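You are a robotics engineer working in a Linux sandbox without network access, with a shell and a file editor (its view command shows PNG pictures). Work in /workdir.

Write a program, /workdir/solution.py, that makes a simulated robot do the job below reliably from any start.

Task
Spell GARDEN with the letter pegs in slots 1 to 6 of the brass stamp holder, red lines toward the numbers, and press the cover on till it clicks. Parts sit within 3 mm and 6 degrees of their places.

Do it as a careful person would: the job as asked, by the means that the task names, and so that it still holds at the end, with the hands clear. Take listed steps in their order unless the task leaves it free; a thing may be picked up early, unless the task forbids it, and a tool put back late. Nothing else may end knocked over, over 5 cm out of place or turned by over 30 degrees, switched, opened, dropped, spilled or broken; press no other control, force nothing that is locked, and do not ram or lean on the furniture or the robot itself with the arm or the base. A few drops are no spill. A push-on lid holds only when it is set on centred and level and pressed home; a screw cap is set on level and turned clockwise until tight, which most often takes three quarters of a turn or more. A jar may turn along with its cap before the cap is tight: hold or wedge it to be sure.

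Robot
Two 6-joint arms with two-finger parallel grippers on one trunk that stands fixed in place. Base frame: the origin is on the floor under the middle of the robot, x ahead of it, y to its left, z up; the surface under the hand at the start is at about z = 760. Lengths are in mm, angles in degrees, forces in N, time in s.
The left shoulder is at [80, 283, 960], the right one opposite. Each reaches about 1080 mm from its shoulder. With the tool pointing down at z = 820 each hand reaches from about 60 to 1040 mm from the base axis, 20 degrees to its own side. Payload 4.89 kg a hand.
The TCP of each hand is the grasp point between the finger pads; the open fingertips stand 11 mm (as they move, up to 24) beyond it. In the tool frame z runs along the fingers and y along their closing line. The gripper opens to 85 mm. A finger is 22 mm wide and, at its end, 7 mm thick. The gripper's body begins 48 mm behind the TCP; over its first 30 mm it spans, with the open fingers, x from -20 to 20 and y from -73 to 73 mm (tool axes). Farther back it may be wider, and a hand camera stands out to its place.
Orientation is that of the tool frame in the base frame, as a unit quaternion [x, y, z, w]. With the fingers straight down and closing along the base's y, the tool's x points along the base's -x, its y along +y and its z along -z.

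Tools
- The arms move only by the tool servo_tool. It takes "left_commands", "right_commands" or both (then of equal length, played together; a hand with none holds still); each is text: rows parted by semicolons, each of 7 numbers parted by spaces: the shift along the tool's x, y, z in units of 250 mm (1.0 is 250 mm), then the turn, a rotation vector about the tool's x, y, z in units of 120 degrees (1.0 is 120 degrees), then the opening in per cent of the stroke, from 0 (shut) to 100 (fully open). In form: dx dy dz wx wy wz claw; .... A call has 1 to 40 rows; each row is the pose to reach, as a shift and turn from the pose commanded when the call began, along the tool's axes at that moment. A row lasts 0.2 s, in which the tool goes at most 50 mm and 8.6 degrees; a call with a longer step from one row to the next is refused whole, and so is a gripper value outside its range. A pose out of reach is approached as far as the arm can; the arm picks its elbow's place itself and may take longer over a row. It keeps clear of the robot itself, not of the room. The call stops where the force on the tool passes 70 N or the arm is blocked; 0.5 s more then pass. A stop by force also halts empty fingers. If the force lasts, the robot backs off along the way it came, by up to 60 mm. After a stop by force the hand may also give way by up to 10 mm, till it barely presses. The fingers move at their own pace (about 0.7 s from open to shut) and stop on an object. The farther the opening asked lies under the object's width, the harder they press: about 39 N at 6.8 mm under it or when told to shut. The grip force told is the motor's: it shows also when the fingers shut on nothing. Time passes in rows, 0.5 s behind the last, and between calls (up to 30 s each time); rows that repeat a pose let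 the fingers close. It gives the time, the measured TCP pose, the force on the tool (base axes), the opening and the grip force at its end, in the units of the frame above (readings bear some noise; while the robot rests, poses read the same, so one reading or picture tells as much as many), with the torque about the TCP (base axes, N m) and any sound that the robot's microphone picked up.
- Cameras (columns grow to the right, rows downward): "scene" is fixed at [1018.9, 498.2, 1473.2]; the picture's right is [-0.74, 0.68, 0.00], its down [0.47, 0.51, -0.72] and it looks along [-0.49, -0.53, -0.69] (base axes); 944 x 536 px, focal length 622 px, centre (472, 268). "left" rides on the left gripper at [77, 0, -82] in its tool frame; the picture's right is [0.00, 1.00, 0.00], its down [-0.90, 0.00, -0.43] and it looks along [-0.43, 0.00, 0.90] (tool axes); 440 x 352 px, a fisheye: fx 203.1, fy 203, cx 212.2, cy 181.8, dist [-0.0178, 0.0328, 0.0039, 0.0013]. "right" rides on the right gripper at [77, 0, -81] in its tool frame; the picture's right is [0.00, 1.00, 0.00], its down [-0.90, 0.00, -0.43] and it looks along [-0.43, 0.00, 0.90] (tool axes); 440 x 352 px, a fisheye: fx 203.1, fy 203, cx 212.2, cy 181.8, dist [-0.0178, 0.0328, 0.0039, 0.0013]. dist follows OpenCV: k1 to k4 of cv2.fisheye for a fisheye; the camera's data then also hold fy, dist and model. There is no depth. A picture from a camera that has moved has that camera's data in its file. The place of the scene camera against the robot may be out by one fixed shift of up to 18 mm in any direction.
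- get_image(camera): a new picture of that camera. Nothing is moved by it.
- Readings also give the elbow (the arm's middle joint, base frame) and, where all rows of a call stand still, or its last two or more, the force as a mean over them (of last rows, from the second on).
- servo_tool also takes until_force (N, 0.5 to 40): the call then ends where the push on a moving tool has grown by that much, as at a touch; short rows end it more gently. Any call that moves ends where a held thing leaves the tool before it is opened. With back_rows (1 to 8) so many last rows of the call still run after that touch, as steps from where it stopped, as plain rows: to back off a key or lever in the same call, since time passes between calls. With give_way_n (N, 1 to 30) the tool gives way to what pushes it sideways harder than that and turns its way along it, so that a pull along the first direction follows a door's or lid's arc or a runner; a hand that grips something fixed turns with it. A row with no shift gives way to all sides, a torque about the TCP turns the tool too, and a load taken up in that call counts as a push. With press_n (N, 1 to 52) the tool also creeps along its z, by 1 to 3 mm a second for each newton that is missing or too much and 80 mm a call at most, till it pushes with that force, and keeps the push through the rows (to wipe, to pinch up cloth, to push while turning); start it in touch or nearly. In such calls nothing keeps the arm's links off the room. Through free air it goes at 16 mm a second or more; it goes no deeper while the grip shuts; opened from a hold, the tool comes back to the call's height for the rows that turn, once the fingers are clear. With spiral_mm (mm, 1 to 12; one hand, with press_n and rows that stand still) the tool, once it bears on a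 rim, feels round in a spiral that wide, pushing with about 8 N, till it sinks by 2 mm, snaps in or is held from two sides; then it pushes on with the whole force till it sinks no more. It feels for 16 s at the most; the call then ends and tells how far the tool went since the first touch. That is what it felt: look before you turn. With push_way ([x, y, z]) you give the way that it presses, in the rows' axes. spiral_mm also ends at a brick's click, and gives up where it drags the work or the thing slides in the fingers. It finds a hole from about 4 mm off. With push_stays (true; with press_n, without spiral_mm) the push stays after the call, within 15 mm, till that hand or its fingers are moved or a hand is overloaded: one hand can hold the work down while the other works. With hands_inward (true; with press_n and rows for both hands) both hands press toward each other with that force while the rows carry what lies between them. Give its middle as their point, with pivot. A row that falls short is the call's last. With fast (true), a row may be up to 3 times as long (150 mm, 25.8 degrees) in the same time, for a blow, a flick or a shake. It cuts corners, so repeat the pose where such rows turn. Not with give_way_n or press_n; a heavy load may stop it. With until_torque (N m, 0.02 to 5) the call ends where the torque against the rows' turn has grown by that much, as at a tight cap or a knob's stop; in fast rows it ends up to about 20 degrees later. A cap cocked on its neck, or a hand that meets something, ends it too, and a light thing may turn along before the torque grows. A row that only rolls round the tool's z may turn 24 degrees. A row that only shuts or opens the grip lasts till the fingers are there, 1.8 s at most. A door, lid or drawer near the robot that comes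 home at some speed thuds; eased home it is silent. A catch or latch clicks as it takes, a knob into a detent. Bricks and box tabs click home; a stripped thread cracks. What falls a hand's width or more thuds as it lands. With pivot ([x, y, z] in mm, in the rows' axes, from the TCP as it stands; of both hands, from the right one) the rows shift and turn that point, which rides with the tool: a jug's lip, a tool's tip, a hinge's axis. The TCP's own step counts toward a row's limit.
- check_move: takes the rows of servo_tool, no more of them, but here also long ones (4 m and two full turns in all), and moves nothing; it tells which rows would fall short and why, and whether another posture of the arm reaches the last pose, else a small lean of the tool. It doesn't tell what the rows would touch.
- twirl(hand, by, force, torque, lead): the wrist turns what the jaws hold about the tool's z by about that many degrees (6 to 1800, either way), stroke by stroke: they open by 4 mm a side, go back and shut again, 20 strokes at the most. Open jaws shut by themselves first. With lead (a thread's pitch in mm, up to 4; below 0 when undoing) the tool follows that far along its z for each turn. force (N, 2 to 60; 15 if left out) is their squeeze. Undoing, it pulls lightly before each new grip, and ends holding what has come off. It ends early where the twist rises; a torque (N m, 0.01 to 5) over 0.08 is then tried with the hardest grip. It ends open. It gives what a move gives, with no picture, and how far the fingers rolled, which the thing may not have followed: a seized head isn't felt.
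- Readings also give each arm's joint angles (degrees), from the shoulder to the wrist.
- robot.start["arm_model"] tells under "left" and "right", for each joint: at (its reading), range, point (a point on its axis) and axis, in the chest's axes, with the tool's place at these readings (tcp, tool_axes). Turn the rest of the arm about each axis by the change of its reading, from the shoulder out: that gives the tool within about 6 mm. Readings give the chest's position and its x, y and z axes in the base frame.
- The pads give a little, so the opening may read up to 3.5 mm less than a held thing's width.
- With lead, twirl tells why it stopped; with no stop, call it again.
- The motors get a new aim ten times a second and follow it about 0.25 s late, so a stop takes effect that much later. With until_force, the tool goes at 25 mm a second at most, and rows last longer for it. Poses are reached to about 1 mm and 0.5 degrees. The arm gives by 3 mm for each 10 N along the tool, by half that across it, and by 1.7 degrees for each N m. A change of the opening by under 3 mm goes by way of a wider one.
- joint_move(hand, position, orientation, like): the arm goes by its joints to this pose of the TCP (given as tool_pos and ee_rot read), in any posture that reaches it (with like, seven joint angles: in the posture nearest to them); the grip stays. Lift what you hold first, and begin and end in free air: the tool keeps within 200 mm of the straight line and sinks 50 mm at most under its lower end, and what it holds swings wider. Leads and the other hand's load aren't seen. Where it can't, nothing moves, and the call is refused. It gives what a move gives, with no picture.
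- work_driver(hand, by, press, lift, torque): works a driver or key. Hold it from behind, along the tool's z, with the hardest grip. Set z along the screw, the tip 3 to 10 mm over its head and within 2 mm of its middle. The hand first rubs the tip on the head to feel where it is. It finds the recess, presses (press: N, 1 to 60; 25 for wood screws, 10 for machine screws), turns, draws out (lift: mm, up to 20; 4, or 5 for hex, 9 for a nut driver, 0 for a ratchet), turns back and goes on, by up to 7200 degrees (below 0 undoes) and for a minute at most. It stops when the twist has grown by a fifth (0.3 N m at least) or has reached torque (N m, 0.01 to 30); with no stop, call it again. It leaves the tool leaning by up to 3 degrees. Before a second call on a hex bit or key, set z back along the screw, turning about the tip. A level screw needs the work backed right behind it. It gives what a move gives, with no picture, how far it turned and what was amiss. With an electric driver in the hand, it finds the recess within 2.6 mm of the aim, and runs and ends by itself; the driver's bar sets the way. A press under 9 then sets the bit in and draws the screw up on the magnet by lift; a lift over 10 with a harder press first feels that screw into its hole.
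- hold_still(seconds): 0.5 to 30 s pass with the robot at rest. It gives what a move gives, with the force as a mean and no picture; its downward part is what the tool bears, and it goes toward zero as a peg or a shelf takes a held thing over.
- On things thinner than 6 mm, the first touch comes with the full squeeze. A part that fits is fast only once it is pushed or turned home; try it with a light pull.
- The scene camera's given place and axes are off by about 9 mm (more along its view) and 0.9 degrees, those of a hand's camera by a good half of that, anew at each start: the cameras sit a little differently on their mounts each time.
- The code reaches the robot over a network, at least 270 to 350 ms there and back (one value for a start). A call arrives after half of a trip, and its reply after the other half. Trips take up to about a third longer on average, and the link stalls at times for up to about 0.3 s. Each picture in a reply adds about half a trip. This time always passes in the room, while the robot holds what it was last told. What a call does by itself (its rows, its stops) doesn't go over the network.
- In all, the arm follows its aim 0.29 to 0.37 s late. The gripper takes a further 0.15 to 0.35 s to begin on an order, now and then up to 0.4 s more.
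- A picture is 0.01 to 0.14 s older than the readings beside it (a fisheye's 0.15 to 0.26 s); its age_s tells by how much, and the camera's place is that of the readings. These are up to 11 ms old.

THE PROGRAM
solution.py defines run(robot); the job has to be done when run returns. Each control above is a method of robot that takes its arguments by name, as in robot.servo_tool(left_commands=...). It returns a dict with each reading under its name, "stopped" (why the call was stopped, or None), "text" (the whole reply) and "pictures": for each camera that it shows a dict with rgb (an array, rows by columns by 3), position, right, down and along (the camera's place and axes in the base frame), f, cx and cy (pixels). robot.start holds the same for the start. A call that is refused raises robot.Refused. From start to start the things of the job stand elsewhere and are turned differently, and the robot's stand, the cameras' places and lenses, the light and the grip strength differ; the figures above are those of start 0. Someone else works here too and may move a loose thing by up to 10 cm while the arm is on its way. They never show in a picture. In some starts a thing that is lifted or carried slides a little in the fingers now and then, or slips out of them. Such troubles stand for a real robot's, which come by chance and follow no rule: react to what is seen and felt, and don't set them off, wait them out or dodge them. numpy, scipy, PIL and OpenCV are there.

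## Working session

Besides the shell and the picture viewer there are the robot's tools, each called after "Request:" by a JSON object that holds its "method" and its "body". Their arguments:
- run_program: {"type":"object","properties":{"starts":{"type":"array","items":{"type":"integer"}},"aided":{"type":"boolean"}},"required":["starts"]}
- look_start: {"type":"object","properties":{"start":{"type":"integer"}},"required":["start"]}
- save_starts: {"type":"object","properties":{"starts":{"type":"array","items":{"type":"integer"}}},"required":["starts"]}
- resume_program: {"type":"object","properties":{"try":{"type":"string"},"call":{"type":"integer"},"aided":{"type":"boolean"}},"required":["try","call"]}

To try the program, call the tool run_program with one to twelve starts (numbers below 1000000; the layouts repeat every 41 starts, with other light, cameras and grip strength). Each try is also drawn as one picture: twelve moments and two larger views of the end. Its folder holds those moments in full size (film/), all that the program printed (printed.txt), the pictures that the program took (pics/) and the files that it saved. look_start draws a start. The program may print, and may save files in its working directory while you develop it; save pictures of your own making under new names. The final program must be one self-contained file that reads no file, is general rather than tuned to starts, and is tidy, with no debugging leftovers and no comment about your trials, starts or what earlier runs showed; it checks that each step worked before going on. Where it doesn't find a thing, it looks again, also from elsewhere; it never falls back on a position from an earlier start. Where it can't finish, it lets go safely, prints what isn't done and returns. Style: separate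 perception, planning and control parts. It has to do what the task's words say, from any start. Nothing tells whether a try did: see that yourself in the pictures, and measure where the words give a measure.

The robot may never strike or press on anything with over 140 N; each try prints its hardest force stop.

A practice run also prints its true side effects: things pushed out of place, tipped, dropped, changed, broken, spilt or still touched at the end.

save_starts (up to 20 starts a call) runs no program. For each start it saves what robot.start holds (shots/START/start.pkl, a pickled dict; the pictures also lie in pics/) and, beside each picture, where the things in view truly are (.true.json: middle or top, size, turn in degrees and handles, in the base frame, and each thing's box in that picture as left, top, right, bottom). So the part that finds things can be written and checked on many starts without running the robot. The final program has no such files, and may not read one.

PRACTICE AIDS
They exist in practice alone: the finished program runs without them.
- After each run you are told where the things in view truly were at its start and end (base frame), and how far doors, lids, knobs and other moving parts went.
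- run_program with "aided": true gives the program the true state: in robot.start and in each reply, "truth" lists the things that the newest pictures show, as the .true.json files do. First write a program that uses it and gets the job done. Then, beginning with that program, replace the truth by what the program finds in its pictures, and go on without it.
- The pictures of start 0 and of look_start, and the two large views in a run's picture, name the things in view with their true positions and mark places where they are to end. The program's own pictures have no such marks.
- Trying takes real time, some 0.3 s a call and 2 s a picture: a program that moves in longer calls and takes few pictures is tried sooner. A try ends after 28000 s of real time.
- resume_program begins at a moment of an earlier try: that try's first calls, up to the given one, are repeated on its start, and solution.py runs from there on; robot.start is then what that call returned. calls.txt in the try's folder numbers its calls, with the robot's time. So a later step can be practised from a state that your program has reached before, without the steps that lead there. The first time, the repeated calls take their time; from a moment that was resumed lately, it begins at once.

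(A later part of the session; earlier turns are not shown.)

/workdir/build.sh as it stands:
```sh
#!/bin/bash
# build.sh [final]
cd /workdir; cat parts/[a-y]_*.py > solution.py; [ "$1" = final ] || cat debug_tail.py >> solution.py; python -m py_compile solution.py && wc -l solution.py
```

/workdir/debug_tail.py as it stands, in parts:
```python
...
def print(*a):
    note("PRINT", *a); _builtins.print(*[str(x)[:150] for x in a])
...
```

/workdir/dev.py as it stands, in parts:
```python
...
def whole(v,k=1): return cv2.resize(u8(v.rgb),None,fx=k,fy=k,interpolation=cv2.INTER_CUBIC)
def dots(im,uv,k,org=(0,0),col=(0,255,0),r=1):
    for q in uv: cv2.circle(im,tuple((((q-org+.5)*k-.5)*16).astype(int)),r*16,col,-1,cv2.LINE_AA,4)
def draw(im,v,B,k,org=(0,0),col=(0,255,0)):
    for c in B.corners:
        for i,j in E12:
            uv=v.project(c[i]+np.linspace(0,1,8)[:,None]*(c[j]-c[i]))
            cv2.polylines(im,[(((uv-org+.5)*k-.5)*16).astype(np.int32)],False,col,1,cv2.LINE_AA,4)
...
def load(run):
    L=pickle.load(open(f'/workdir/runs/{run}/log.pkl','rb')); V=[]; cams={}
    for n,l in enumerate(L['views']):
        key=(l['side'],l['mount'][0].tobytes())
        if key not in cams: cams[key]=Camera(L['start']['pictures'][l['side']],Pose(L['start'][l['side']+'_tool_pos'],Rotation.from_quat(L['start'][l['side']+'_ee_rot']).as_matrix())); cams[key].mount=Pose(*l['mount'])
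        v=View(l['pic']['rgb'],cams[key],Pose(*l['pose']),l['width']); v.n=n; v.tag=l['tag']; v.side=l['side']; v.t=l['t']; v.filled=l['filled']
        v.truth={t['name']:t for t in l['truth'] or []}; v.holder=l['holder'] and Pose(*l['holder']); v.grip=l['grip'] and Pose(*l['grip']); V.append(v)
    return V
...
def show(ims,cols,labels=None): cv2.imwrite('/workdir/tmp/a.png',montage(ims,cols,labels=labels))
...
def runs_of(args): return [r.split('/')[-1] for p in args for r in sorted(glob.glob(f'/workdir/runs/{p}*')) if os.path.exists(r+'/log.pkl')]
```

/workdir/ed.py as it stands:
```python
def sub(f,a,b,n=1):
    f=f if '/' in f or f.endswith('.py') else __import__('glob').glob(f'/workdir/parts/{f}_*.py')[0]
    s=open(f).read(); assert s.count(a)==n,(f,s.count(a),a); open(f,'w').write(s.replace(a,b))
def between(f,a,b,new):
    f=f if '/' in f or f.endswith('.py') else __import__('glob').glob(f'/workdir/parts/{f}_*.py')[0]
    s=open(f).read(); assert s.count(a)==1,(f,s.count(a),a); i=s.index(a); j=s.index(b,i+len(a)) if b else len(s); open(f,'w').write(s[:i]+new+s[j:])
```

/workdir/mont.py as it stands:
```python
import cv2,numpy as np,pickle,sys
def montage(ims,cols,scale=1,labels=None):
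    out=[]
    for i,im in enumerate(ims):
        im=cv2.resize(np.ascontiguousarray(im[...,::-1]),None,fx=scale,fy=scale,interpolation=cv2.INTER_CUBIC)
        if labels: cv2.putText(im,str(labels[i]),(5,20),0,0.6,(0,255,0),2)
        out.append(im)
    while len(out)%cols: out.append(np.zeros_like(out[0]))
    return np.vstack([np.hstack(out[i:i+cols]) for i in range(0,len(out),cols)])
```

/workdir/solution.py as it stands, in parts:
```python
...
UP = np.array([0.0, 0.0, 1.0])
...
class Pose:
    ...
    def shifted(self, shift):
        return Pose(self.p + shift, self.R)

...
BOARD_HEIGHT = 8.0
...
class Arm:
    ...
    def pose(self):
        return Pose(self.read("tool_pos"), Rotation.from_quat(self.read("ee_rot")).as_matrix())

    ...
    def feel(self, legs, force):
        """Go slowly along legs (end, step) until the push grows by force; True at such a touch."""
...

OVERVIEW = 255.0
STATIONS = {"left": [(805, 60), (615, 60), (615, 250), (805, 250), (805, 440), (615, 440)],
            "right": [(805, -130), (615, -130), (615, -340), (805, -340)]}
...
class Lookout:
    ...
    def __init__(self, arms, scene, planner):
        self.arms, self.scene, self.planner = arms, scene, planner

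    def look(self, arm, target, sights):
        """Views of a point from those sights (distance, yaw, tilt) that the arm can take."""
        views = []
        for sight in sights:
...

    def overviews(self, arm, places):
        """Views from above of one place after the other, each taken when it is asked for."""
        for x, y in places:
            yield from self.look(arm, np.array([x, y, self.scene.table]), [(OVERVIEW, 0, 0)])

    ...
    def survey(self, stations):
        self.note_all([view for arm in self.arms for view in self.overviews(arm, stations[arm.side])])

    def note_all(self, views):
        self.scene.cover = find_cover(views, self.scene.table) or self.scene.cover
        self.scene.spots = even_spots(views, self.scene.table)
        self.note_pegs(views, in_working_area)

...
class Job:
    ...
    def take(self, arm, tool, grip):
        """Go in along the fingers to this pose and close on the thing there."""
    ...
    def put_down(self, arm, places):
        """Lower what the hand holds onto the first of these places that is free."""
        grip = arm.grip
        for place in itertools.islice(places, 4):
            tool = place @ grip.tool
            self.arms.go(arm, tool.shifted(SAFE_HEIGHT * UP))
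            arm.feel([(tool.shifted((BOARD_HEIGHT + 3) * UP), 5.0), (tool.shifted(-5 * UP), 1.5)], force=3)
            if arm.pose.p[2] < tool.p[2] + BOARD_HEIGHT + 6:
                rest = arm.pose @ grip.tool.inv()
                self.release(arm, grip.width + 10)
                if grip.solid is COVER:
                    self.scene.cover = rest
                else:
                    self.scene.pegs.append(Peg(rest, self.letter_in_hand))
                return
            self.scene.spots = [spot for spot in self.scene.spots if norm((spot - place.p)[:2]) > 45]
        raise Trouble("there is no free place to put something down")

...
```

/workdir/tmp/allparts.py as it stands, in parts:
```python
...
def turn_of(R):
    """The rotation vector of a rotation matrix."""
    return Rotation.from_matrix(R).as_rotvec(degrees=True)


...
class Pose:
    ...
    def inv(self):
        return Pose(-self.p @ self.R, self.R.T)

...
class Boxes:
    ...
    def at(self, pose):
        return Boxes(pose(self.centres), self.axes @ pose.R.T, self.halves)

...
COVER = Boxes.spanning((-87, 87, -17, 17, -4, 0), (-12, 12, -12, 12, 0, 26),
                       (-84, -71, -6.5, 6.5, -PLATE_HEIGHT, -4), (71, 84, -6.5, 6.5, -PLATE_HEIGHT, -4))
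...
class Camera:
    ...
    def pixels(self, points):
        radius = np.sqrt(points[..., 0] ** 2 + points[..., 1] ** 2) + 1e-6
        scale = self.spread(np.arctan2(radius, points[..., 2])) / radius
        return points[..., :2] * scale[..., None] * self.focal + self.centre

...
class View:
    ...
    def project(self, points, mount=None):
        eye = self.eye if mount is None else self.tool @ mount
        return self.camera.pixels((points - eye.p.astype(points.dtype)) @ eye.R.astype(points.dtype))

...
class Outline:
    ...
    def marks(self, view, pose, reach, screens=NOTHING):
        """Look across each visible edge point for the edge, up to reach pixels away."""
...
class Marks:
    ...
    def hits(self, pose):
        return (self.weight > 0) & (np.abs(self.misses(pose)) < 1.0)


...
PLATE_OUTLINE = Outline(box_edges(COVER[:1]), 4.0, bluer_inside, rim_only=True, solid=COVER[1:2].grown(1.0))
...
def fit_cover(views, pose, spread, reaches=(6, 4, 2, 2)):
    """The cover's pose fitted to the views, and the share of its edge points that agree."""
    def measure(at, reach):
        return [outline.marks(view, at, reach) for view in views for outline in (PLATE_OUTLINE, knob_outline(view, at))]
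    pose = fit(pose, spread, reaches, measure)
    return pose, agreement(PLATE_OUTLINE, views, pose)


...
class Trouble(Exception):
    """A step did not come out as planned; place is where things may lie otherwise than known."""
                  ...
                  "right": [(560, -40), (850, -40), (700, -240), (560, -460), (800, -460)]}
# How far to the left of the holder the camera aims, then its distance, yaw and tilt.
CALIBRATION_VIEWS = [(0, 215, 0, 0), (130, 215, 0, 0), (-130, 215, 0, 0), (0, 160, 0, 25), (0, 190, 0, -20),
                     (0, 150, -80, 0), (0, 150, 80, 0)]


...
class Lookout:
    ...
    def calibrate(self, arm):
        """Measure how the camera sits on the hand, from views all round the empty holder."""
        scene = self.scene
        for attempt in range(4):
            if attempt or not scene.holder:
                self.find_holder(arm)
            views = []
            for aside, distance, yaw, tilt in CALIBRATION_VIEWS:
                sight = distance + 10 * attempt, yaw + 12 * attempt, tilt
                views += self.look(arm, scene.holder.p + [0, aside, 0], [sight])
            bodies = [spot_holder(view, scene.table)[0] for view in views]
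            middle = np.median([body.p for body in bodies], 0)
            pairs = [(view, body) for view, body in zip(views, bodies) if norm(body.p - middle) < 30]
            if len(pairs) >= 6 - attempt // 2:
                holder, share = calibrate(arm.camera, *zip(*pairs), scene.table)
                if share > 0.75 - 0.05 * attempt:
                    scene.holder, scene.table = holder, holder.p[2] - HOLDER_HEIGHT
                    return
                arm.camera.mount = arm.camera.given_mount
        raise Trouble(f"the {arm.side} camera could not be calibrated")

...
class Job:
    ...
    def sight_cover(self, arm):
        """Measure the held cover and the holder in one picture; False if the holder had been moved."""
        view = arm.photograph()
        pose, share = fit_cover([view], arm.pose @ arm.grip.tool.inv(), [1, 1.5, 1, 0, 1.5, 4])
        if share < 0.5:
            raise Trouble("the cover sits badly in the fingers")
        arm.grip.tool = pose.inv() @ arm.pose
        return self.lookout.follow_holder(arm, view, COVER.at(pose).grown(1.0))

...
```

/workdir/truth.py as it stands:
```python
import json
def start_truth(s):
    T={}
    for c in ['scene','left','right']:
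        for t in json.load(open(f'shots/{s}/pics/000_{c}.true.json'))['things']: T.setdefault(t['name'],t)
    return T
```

```bash
cd /workdir && ls shots | wc -l && cat > t37.py <<'E'
from dev import *
def C(T,k): return np.array(T[k]['centre'])
T0=start_truth(0); print(list(T0))
for s in list(range(41,44))+list(range(82,102)):
    A,B=start_truth(s%41),start_truth(s)
    ks=[k for k in A if k in B and 'centre' in A[k] and 'centre' in B[k]]
    d=np.array([C(B,k)-C(A,k) for k in ks])
    P=np.array([C(B,k) for k in B if 'peg' in k or 'cover' in k])
    print(s,s%41,'shift',np.median(d,0),'spread',np.ptp(d,axis=0),'holder',C(B,'stamp holder') if 'stamp holder' in B else None,'loose x',P[:,0].min(),P[:,0].max(),'y',P[:,1].min(),P[:,1].max())
E
python t37.py
```

```text
64
['stamp holder', 'letter g peg', 'letter a peg', 'letter r peg', 'letter d peg', 'letter e peg', 'letter n peg', 'clear cover', 'letter t peg', 'letter s peg', 'first letter board', 'letter b peg', 'second letter board']
41 0 shift [0. 0. 0.] spread [0. 0. 0.] holder [720. -21. 777.] loose x 613.0 828.0 y -420.0 323.0
42 1 shift [0. 0. 0.] spread [0. 0. 0.] holder [626.   8. 777.] loose x 537.0 725.0 y -353.0 303.0
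43 2 shift [0. 0. 0.] spread [0. 0. 0.] holder [657.  85. 777.] loose x 539.0 726.0 y -251.0 370.0
82 0 shift [0. 0. 0.] spread [0. 0. 0.] holder [720. -21. 777.] loose x 613.0 828.0 y -420.0 323.0
83 1 shift [0. 0. 0.] spread [0. 0. 0.] holder [626.   8. 777.] loose x 537.0 725.0 y -353.0 303.0
84 2 shift [0. 0. 0.] spread [0. 0. 0.] holder [657.  85. 777.] loose x 539.0 726.0 y -251.0 370.0
85 3 shift [0. 0. 0.] spread [0. 0. 0.] holder [629.  54. 777.] loose x 516.0 752.0 y -313.0 365.0
86 4 shift [0. 0. 0.] spread [0. 0. 0.] holder [622. -52. 777.] loose x 480.0 745.0 y -366.0 277.0
87 5 shift [0. 0. 0.] spread [0. 0. 0.] holder [626.  80. 777.] loose x 508.0 730.0 y -272.0 381.0
88 6 shift [0. 0. 0.] spread [0. 0. 0.] holder [677. -46. 777.] loose x 541.0 799.0 y -337.0 334.0
89 7 shift [0. 0. 0.] spread [0. 0. 0.] holder [683. -79. 777.] loose x 575.0 794.0 y -337.0 246.0
90 8 shift [0. 0. 0.] spread [1. 1. 0.] holder [631. 106. 777.] loose x 519.0 698.0 y -240.0 511.0
91 9 shift [0. 0. 0.] spread [0. 0. 0.] holder [632. 140. 777.] loose x 515.0 687.0 y -148.0 445.0
92 10 shift [0. 0. 0.] spread [0. 0. 0.] holder [667. -63. 777.] loose x 483.0 744.0 y -352.0 329.0
93 11 shift [0. 0. 0.] spread [0. 0. 0.] holder [647.  30. 777.] loose x 515.0 723.0 y -304.0 302.0
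94 12 shift [0. 0. 0.] spread [0. 0. 0.] holder [638. 167. 777.] loose x 520.0 692.0 y -188.0 518.0
95 13 shift [0. 0. 0.] spread [0. 0. 0.] holder [624.  72. 777.] loose x 477.0 716.0 y -237.0 471.0
96 14 shift [0. 0. 0.] spread [0. 0. 0.] holder [636. -61. 777.] loose x 519.0 763.0 y -381.0 216.0
97 15 shift [0. 0. 0.] spread [0. 0. 0.] holder [625.   8. 777.] loose x 537.0 671.0 y -304.0 378.0
98 16 shift [0. 0. 0.] spread [0. 0. 0.] holder [654.  22. 777.] loose x 518.0 701.0 y -388.0 341.0
99 17 shift [0. 0. 0.] spread [0. 0. 0.] holder [703.  94. 777.] loose x 599.0 799.0 y -243.0 433.0
100 18 shift [0. 0. 0.] spread [0. 0. 0.] holder [681. 131. 777.] loose x 584.0 783.0 y -203.0 441.0
101 19 shift [0. 0. 0.] spread [0. 0. 0.] holder [650. -58. 777.] loose x 560.0 745.0 y -359.0 244.0
```

```bash
cd /workdir && python - <<'E'
from ed import *
sub('h','''OVERVIEW = 255.0
''','''# A sight is the camera's distance from what it aims at, and the tool's yaw and tilt.
OVERVIEW = (255, 0, 0)
SEARCH_SIGHTS = [OVERVIEW, (205, 0, 0), (220, 0, 20), (220, 0, -20)]
''')
sub('h','''# How far to the left of the holder the camera aims, then its distance, yaw and tilt.
CALIBRATION_VIEWS = [(0, 215, 0, 0), (130, 215, 0, 0), (-130, 215, 0, 0), (0, 160, 0, 25), (0, 190, 0, -20),
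                     (0, 150, -80, 0), (0, 150, 80, 0)]
''','''CALIBRATION_VIEWS = [((215, 0, 0), 0), ((215, 0, 0), 130), ((215, 0, 0), -130), ((160, 0, 25), 0), ((190, 0, -20), 0),
                     ((150, -80, 0), 0), ((150, 80, 0), 0)]  # a sight, and how far left of the holder it aims
''')
sub('h','for aside, distance, yaw, tilt in CALIBRATION_VIEWS:','for (distance, yaw, tilt), aside in CALIBRATION_VIEWS:')
sub('h','''        self.arms, self.scene, self.planner = arms, scene, planner

    def look(self, arm, target, sights):
        """Views of a point from those sights (distance, yaw, tilt) that the arm can take."""''','''        self.arms, self.scene, self.planner = arms, scene, planner
        self.search_sights = itertools.cycle(SEARCH_SIGHTS)

    def look(self, arm, target, sights):
        """Views of a point from those sights that the arm can take."""''')
sub('h','def overviews(self, arm, places):','def overviews(self, arm, places, sight=OVERVIEW):')
sub('h','[(OVERVIEW, 0, 0)])','[sight])')
sub('h','''        self.note_all([view for arm in self.arms for view in self.overviews(arm, stations[arm.side])])
''','''        """Look over the whole working area again, each time from another sight."""
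        sight = next(self.search_sights)
        self.note_all([view for arm in self.arms for view in self.overviews(arm, stations[arm.side], sight)])
''')
sub('h','''            arm.feel([(tool.shifted((BOARD_HEIGHT + 3) * UP), 5.0), (tool.shifted(-5 * UP), 1.5)], force=3)
            if arm.pose.p[2] < tool.p[2] + BOARD_HEIGHT + 6:
''','''            landed = arm.feel([(tool.shifted((BOARD_HEIGHT + 3) * UP), 5.0), (tool.shifted(-8 * UP), 1.5)], force=3)
            if landed and arm.pose.p[2] < tool.p[2] + BOARD_HEIGHT + 6:
''')
E
./build.sh; grep -n "OVERVIEW" solution.py; grep -n -B3 -A25 "sits badly" runs/017_start51/notes.txt | cut -c1-230
```

```text
1978 solution.py
1461:OVERVIEW = (255, 0, 0)
1462:SEARCH_SIGHTS = [OVERVIEW, (205, 0, 0), (220, 0, 20), (220, 0, -20)]
1493:    def overviews(self, arm, places, sight=OVERVIEW):
324- 516.8    > fit_in [right <[ 0.  0. 24.] yaw 180.0 z[0. 0. 1.]> 15.00]
325- 521.2         TRUE clear cover [669.0, -64.0, 861.0] yaw -77.0 tilt 1 [835.0, 886.0]
326- 521.2     view70 right press_on/fit_in/sight_cover [669.4 -63.7 889.3]
327: 521.2  PRINT set_cover: the cover sits badly in the fingers
328- 521.2  > put_down [right]
329- 524.0       TRUE clear cover [599.0, -99.0, 847.0] yaw -77.0 tilt 1 [821.0, 872.0]
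330- 528.9       TRUE clear cover [600.0, -100.0, 785.0] yaw -77.0 tilt 1 [760.0, 811.0]
331- 528.9     . right 21 {'until_force': 3} [600.1 -99.9 814.1] err [0.57 0.2  4.57] F [-1.1, 0.7, -0.1] M [0.1, 0.02, 0.02] w 23.5 39.7 ['stopped in row 20 (right hand): the force on the tool changed by as much as was asked; the
332- 530.5       TRUE clear cover [600.0, -100.0, 785.0] yaw -77.0 tilt 0 [760.0, 810.0]
333- 530.5     . right 1 {} [600.1 -99.9 814.2] err [0.57 0.2  0.1 ] F [0.5, 0.0, 0.3] M [0.01, 0.01, 0.02] w 33.3 0.1 []
334- 532.1  > set_cover []
335- 532.1   > examine_cover []
336- 536.1    view71 right set_cover/examine_cover/look [ 613.2 -116.4  870.3]
337- 540.2    view72 right set_cover/examine_cover/look [ 580.3 -110.1  888.2]
338- 544.2    view73 right set_cover/examine_cover/look [614.7 -84.  870.5]
339- 544.2    < find_cover <[ 600.03 -100.02  783.63] yaw 102.4 z[ 0.   -0.01  1.  ]> cpu 2.3
340- 544.2   > pick_cover [Pickup(right w24 open 36 cost 2.2 <[ 0.    0.   31.13] yaw 90.0 z[ 0.  0. -1.]>)]
341- 551.0    view74 right persist/set_cover/pick_cover [ 600.3 -100.8  841.9]
342- 551.0    > take [right <[ 600.13 -100.56  814.69] yaw -167.7 z[-0.    0.01 -1.  ]>]
343- 554.5       . right 10 {'until_force': 4} [ 600.6 -100.7  815.1] err [ 0.47 -0.14  0.41] F [-0.4, 0.4, 0.4] M [0.01, 0.0, -0.02] w 40.5 0.1 []
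344- 556.4       . right 1 {} [ 600.6 -100.7  815.3] err [ 0.24 -0.07  0.4 ] F [-0.2, 0.1, -0.3] M [0.17, 0.05, 0.03] w 24.1 39.1 []
345- 556.4   < pick_cover right cpu 0.1
346- 556.4   > press_on [right <[ 0.  0. 24.] yaw 180.0 z[0. 0. 1.]>]
347- 556.4    > fit_in [right <[ 0.  0. 24.] yaw 180.0 z[0. 0. 1.]> 15.00]
348- 559.4         TRUE clear cover [670.0, -63.0, 860.0] yaw -77.0 tilt 1 [835.0, 886.0]
349- 559.4         TRUE clear cover [670.0, -63.0, 861.0] yaw -77.0 tilt 0 [835.0, 886.0]
350- 559.4     view75 right press_on/fit_in/sight_cover [670.8 -62.3 890.9]
351- 559.4     < track_holder <[669.76 -62.51 779.84] yaw -77.9 z[0. 0. 1.]> cpu 0.0
352- 562.9         TRUE clear cover [669.0, -63.0, 824.0] yaw -77.0 tilt 0 [799.0, 849.0]
```

```bash
cd /workdir && cat > t38.py <<'E'
from dev import *
ims=[];lab=[]
for run in runs_of(sys.argv[1:]):
    V=load(run)
    for v in V:
        if 'sight_cover' in v.tag:
            exp=v.tool@v.grip.inv()
            pose,share=fit_cover([v],exp,[1,1.5,1,0,1.5,4]); t=v.truth.get('clear cover')
            d=exp.inv()@pose
            print(run,v.n,'share %.2f'%share,d.p,turn_of(d.R),pose.p,'%.1f'%pose.yaw,t and (t['centre'],t['yaw']))
            if run.endswith('51') and v.n in(70,75):
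                im=whole(v,2); draw(im,v,COVER[:1].at(pose),2); m=PLATE_OUTLINE.marks(v,pose,2.0); h=m.hits(pose)
                dots(im,m.pixels[h],2,col=(0,0,255),r=2); dots(im,v.project(pose(m.points))[~h],2,col=(255,0,0),r=2); ims+=[whole(v,2)[200:],im[200:]]; lab+=[str(v.n)]*2
show(ims,2,lab)
E
python t38.py 017
```

```text
017_start43 71 share 0.88 [ 0.03 -0.3   1.15] [-0.    0.49 -0.34] [660.23  85.32 859.92] 107.2 ([659.0, 84.0, 861.0], -73.0)
017_start43 72 share 0.88 [-0.15  0.5  -0.04] [ 0.   -0.08 -0.29] [657.67  86.6  822.88] 107.4 ([657.0, 87.0, 824.0], -73.0)
017_start45 54 share 0.79 [0.25 0.62 2.12] [0.   0.2  1.51] [620.49 -52.6  859.31] 148.9 ([621.0, -52.0, 860.0], -30.0)
017_start45 55 share 0.70 [ 0.35 -3.41 -0.11] [0.   0.34 0.1 ] [626.04 -44.73 824.39] 147.7 ([625.0, -47.0, 825.0], -32.0)
017_start47 60 share 0.91 [0.15 0.28 0.5 ] [0.   0.28 0.29] [676.52 -48.53 860.05] 146.6 ([677.0, -48.0, 861.0], -33.0)
017_start47 61 share 0.78 [-0.1  -0.5   0.05] [-0.   -0.02  0.07] [675.77 -48.79 823.89] 146.7 ([676.0, -49.0, 825.0], -33.0)
017_start49 71 share 0.90 [-0.05  0.6  -0.01] [-0.   -0.25  0.05] [627.73 106.81 860.47] 35.8 ([629.0, 106.0, 861.0], 36.0)
017_start49 72 share 0.77 [-0.11 -0.46 -0.01] [ 0.   -0.06  0.03] [629.71 109.58 821.96] 35.8 ([630.0, 110.0, 824.0], 36.0)
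017_start51 70 share 0.44 [-0.27 -0.13  0.36] [0.   0.34 0.45] [669.98 -63.72 858.98] 102.5 ([669.0, -64.0, 861.0], -77.0)
017_start51 75 share 0.66 [-0.12 -0.72 -0.1 ] [-0.    0.41  0.2 ] [671.05 -62.36 859.06] 102.1 ([670.0, -63.0, 861.0], -77.0)
017_start51 76 share 0.90 [0.47 1.5  1.7 ] [-0.   -1.03  0.3 ] [668.25 -62.36 824.16] 102.6 ([669.0, -63.0, 824.0], -77.0)
017_start53 57 share 0.86 [-0.16  0.77  0.92] [0.   0.23 0.2 ] [635.96 170.12 860.1 ] 24.9 ([636.0, 170.0, 862.0], 24.0)
017_start53 58 share 0.86 [-0.24 -0.26  0.12] [-0.   -0.39  0.13] [637.88 168.88 823.31] 25.0 ([638.0, 169.0, 824.0], 24.0)
017_start55 62 share 0.92 [-0.13  0.02 -0.15] [0.   0.14 0.25] [637.96 -63.43 858.92] 35.1 ([638.0, -64.0, 860.0], 36.0)
017_start55 63 share 0.81 [ 0.11 -0.03 -0.24] [-0.   -0.06 -0.04] [638.25 -65.34 823.48] 34.5 ([638.0, -65.0, 824.0], 35.0)
```

View /workdir/tmp/a.png

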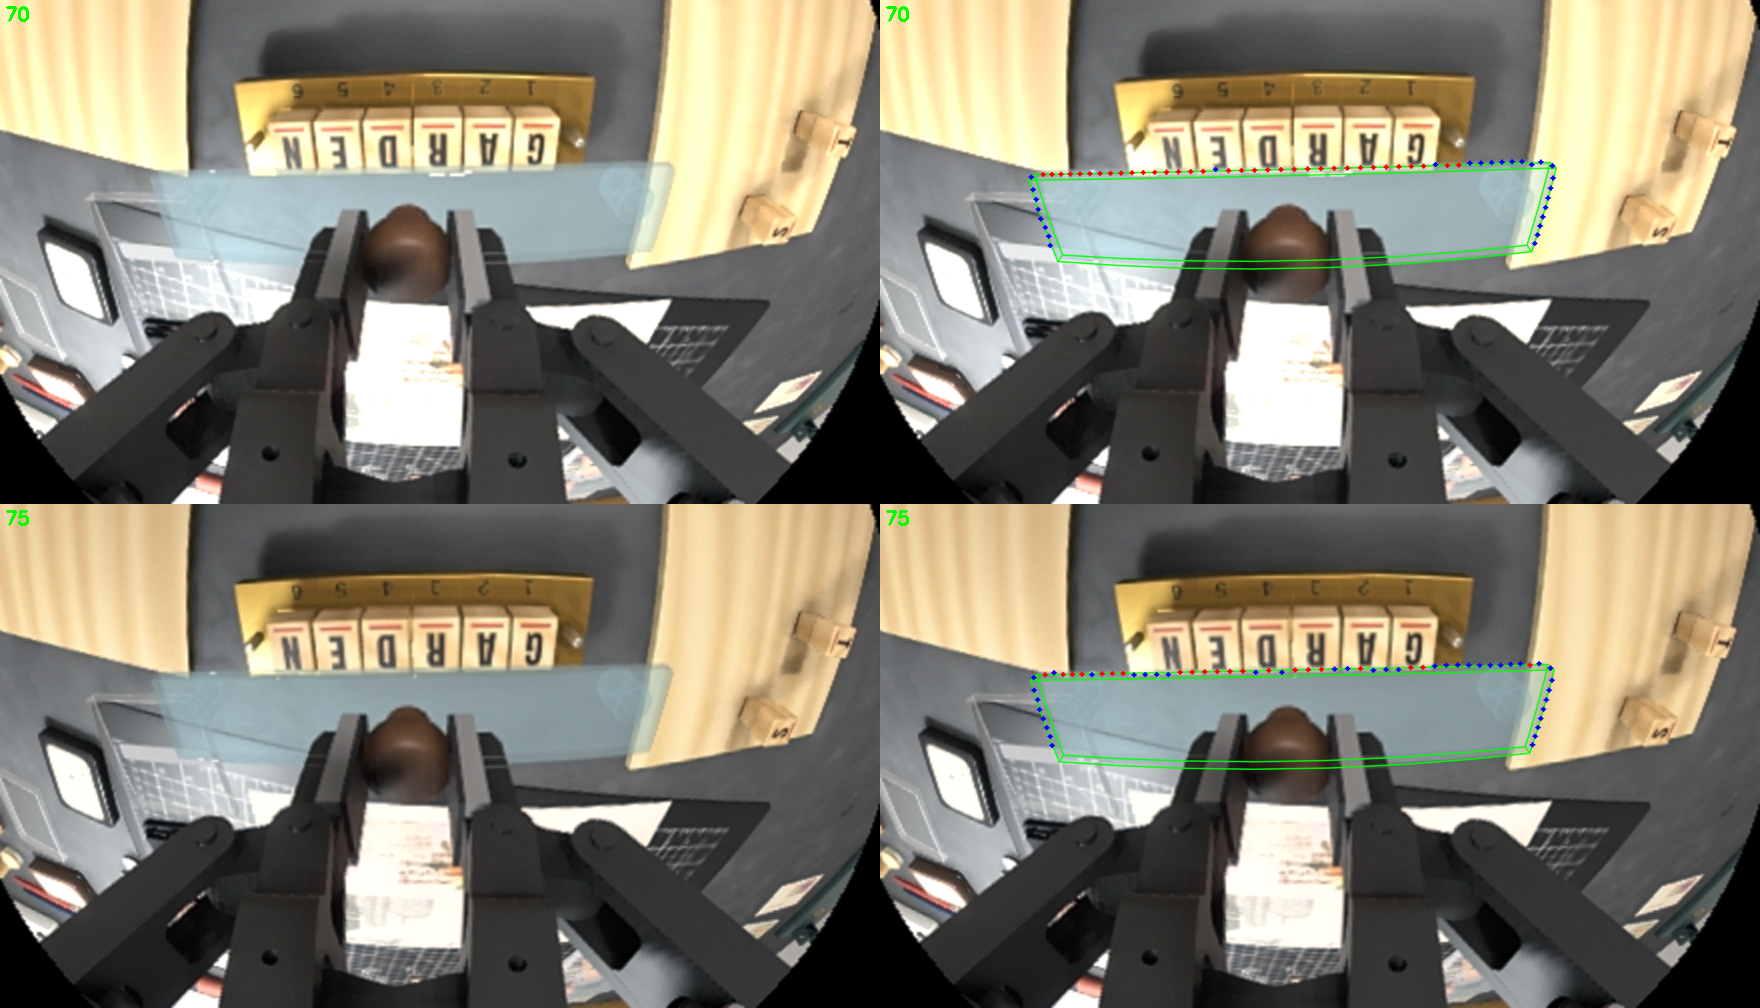

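```bash
cd /workdir && python - <<'E'
from ed import *
sub('h','''        if share < 0.5:
            raise Trouble("the cover sits badly''','''        if share < 0.35:
            raise Trouble("the cover sits badly''')
E
./build.sh; cp -r parts tmp/parts_018
```

```text
1978 solution.py
```

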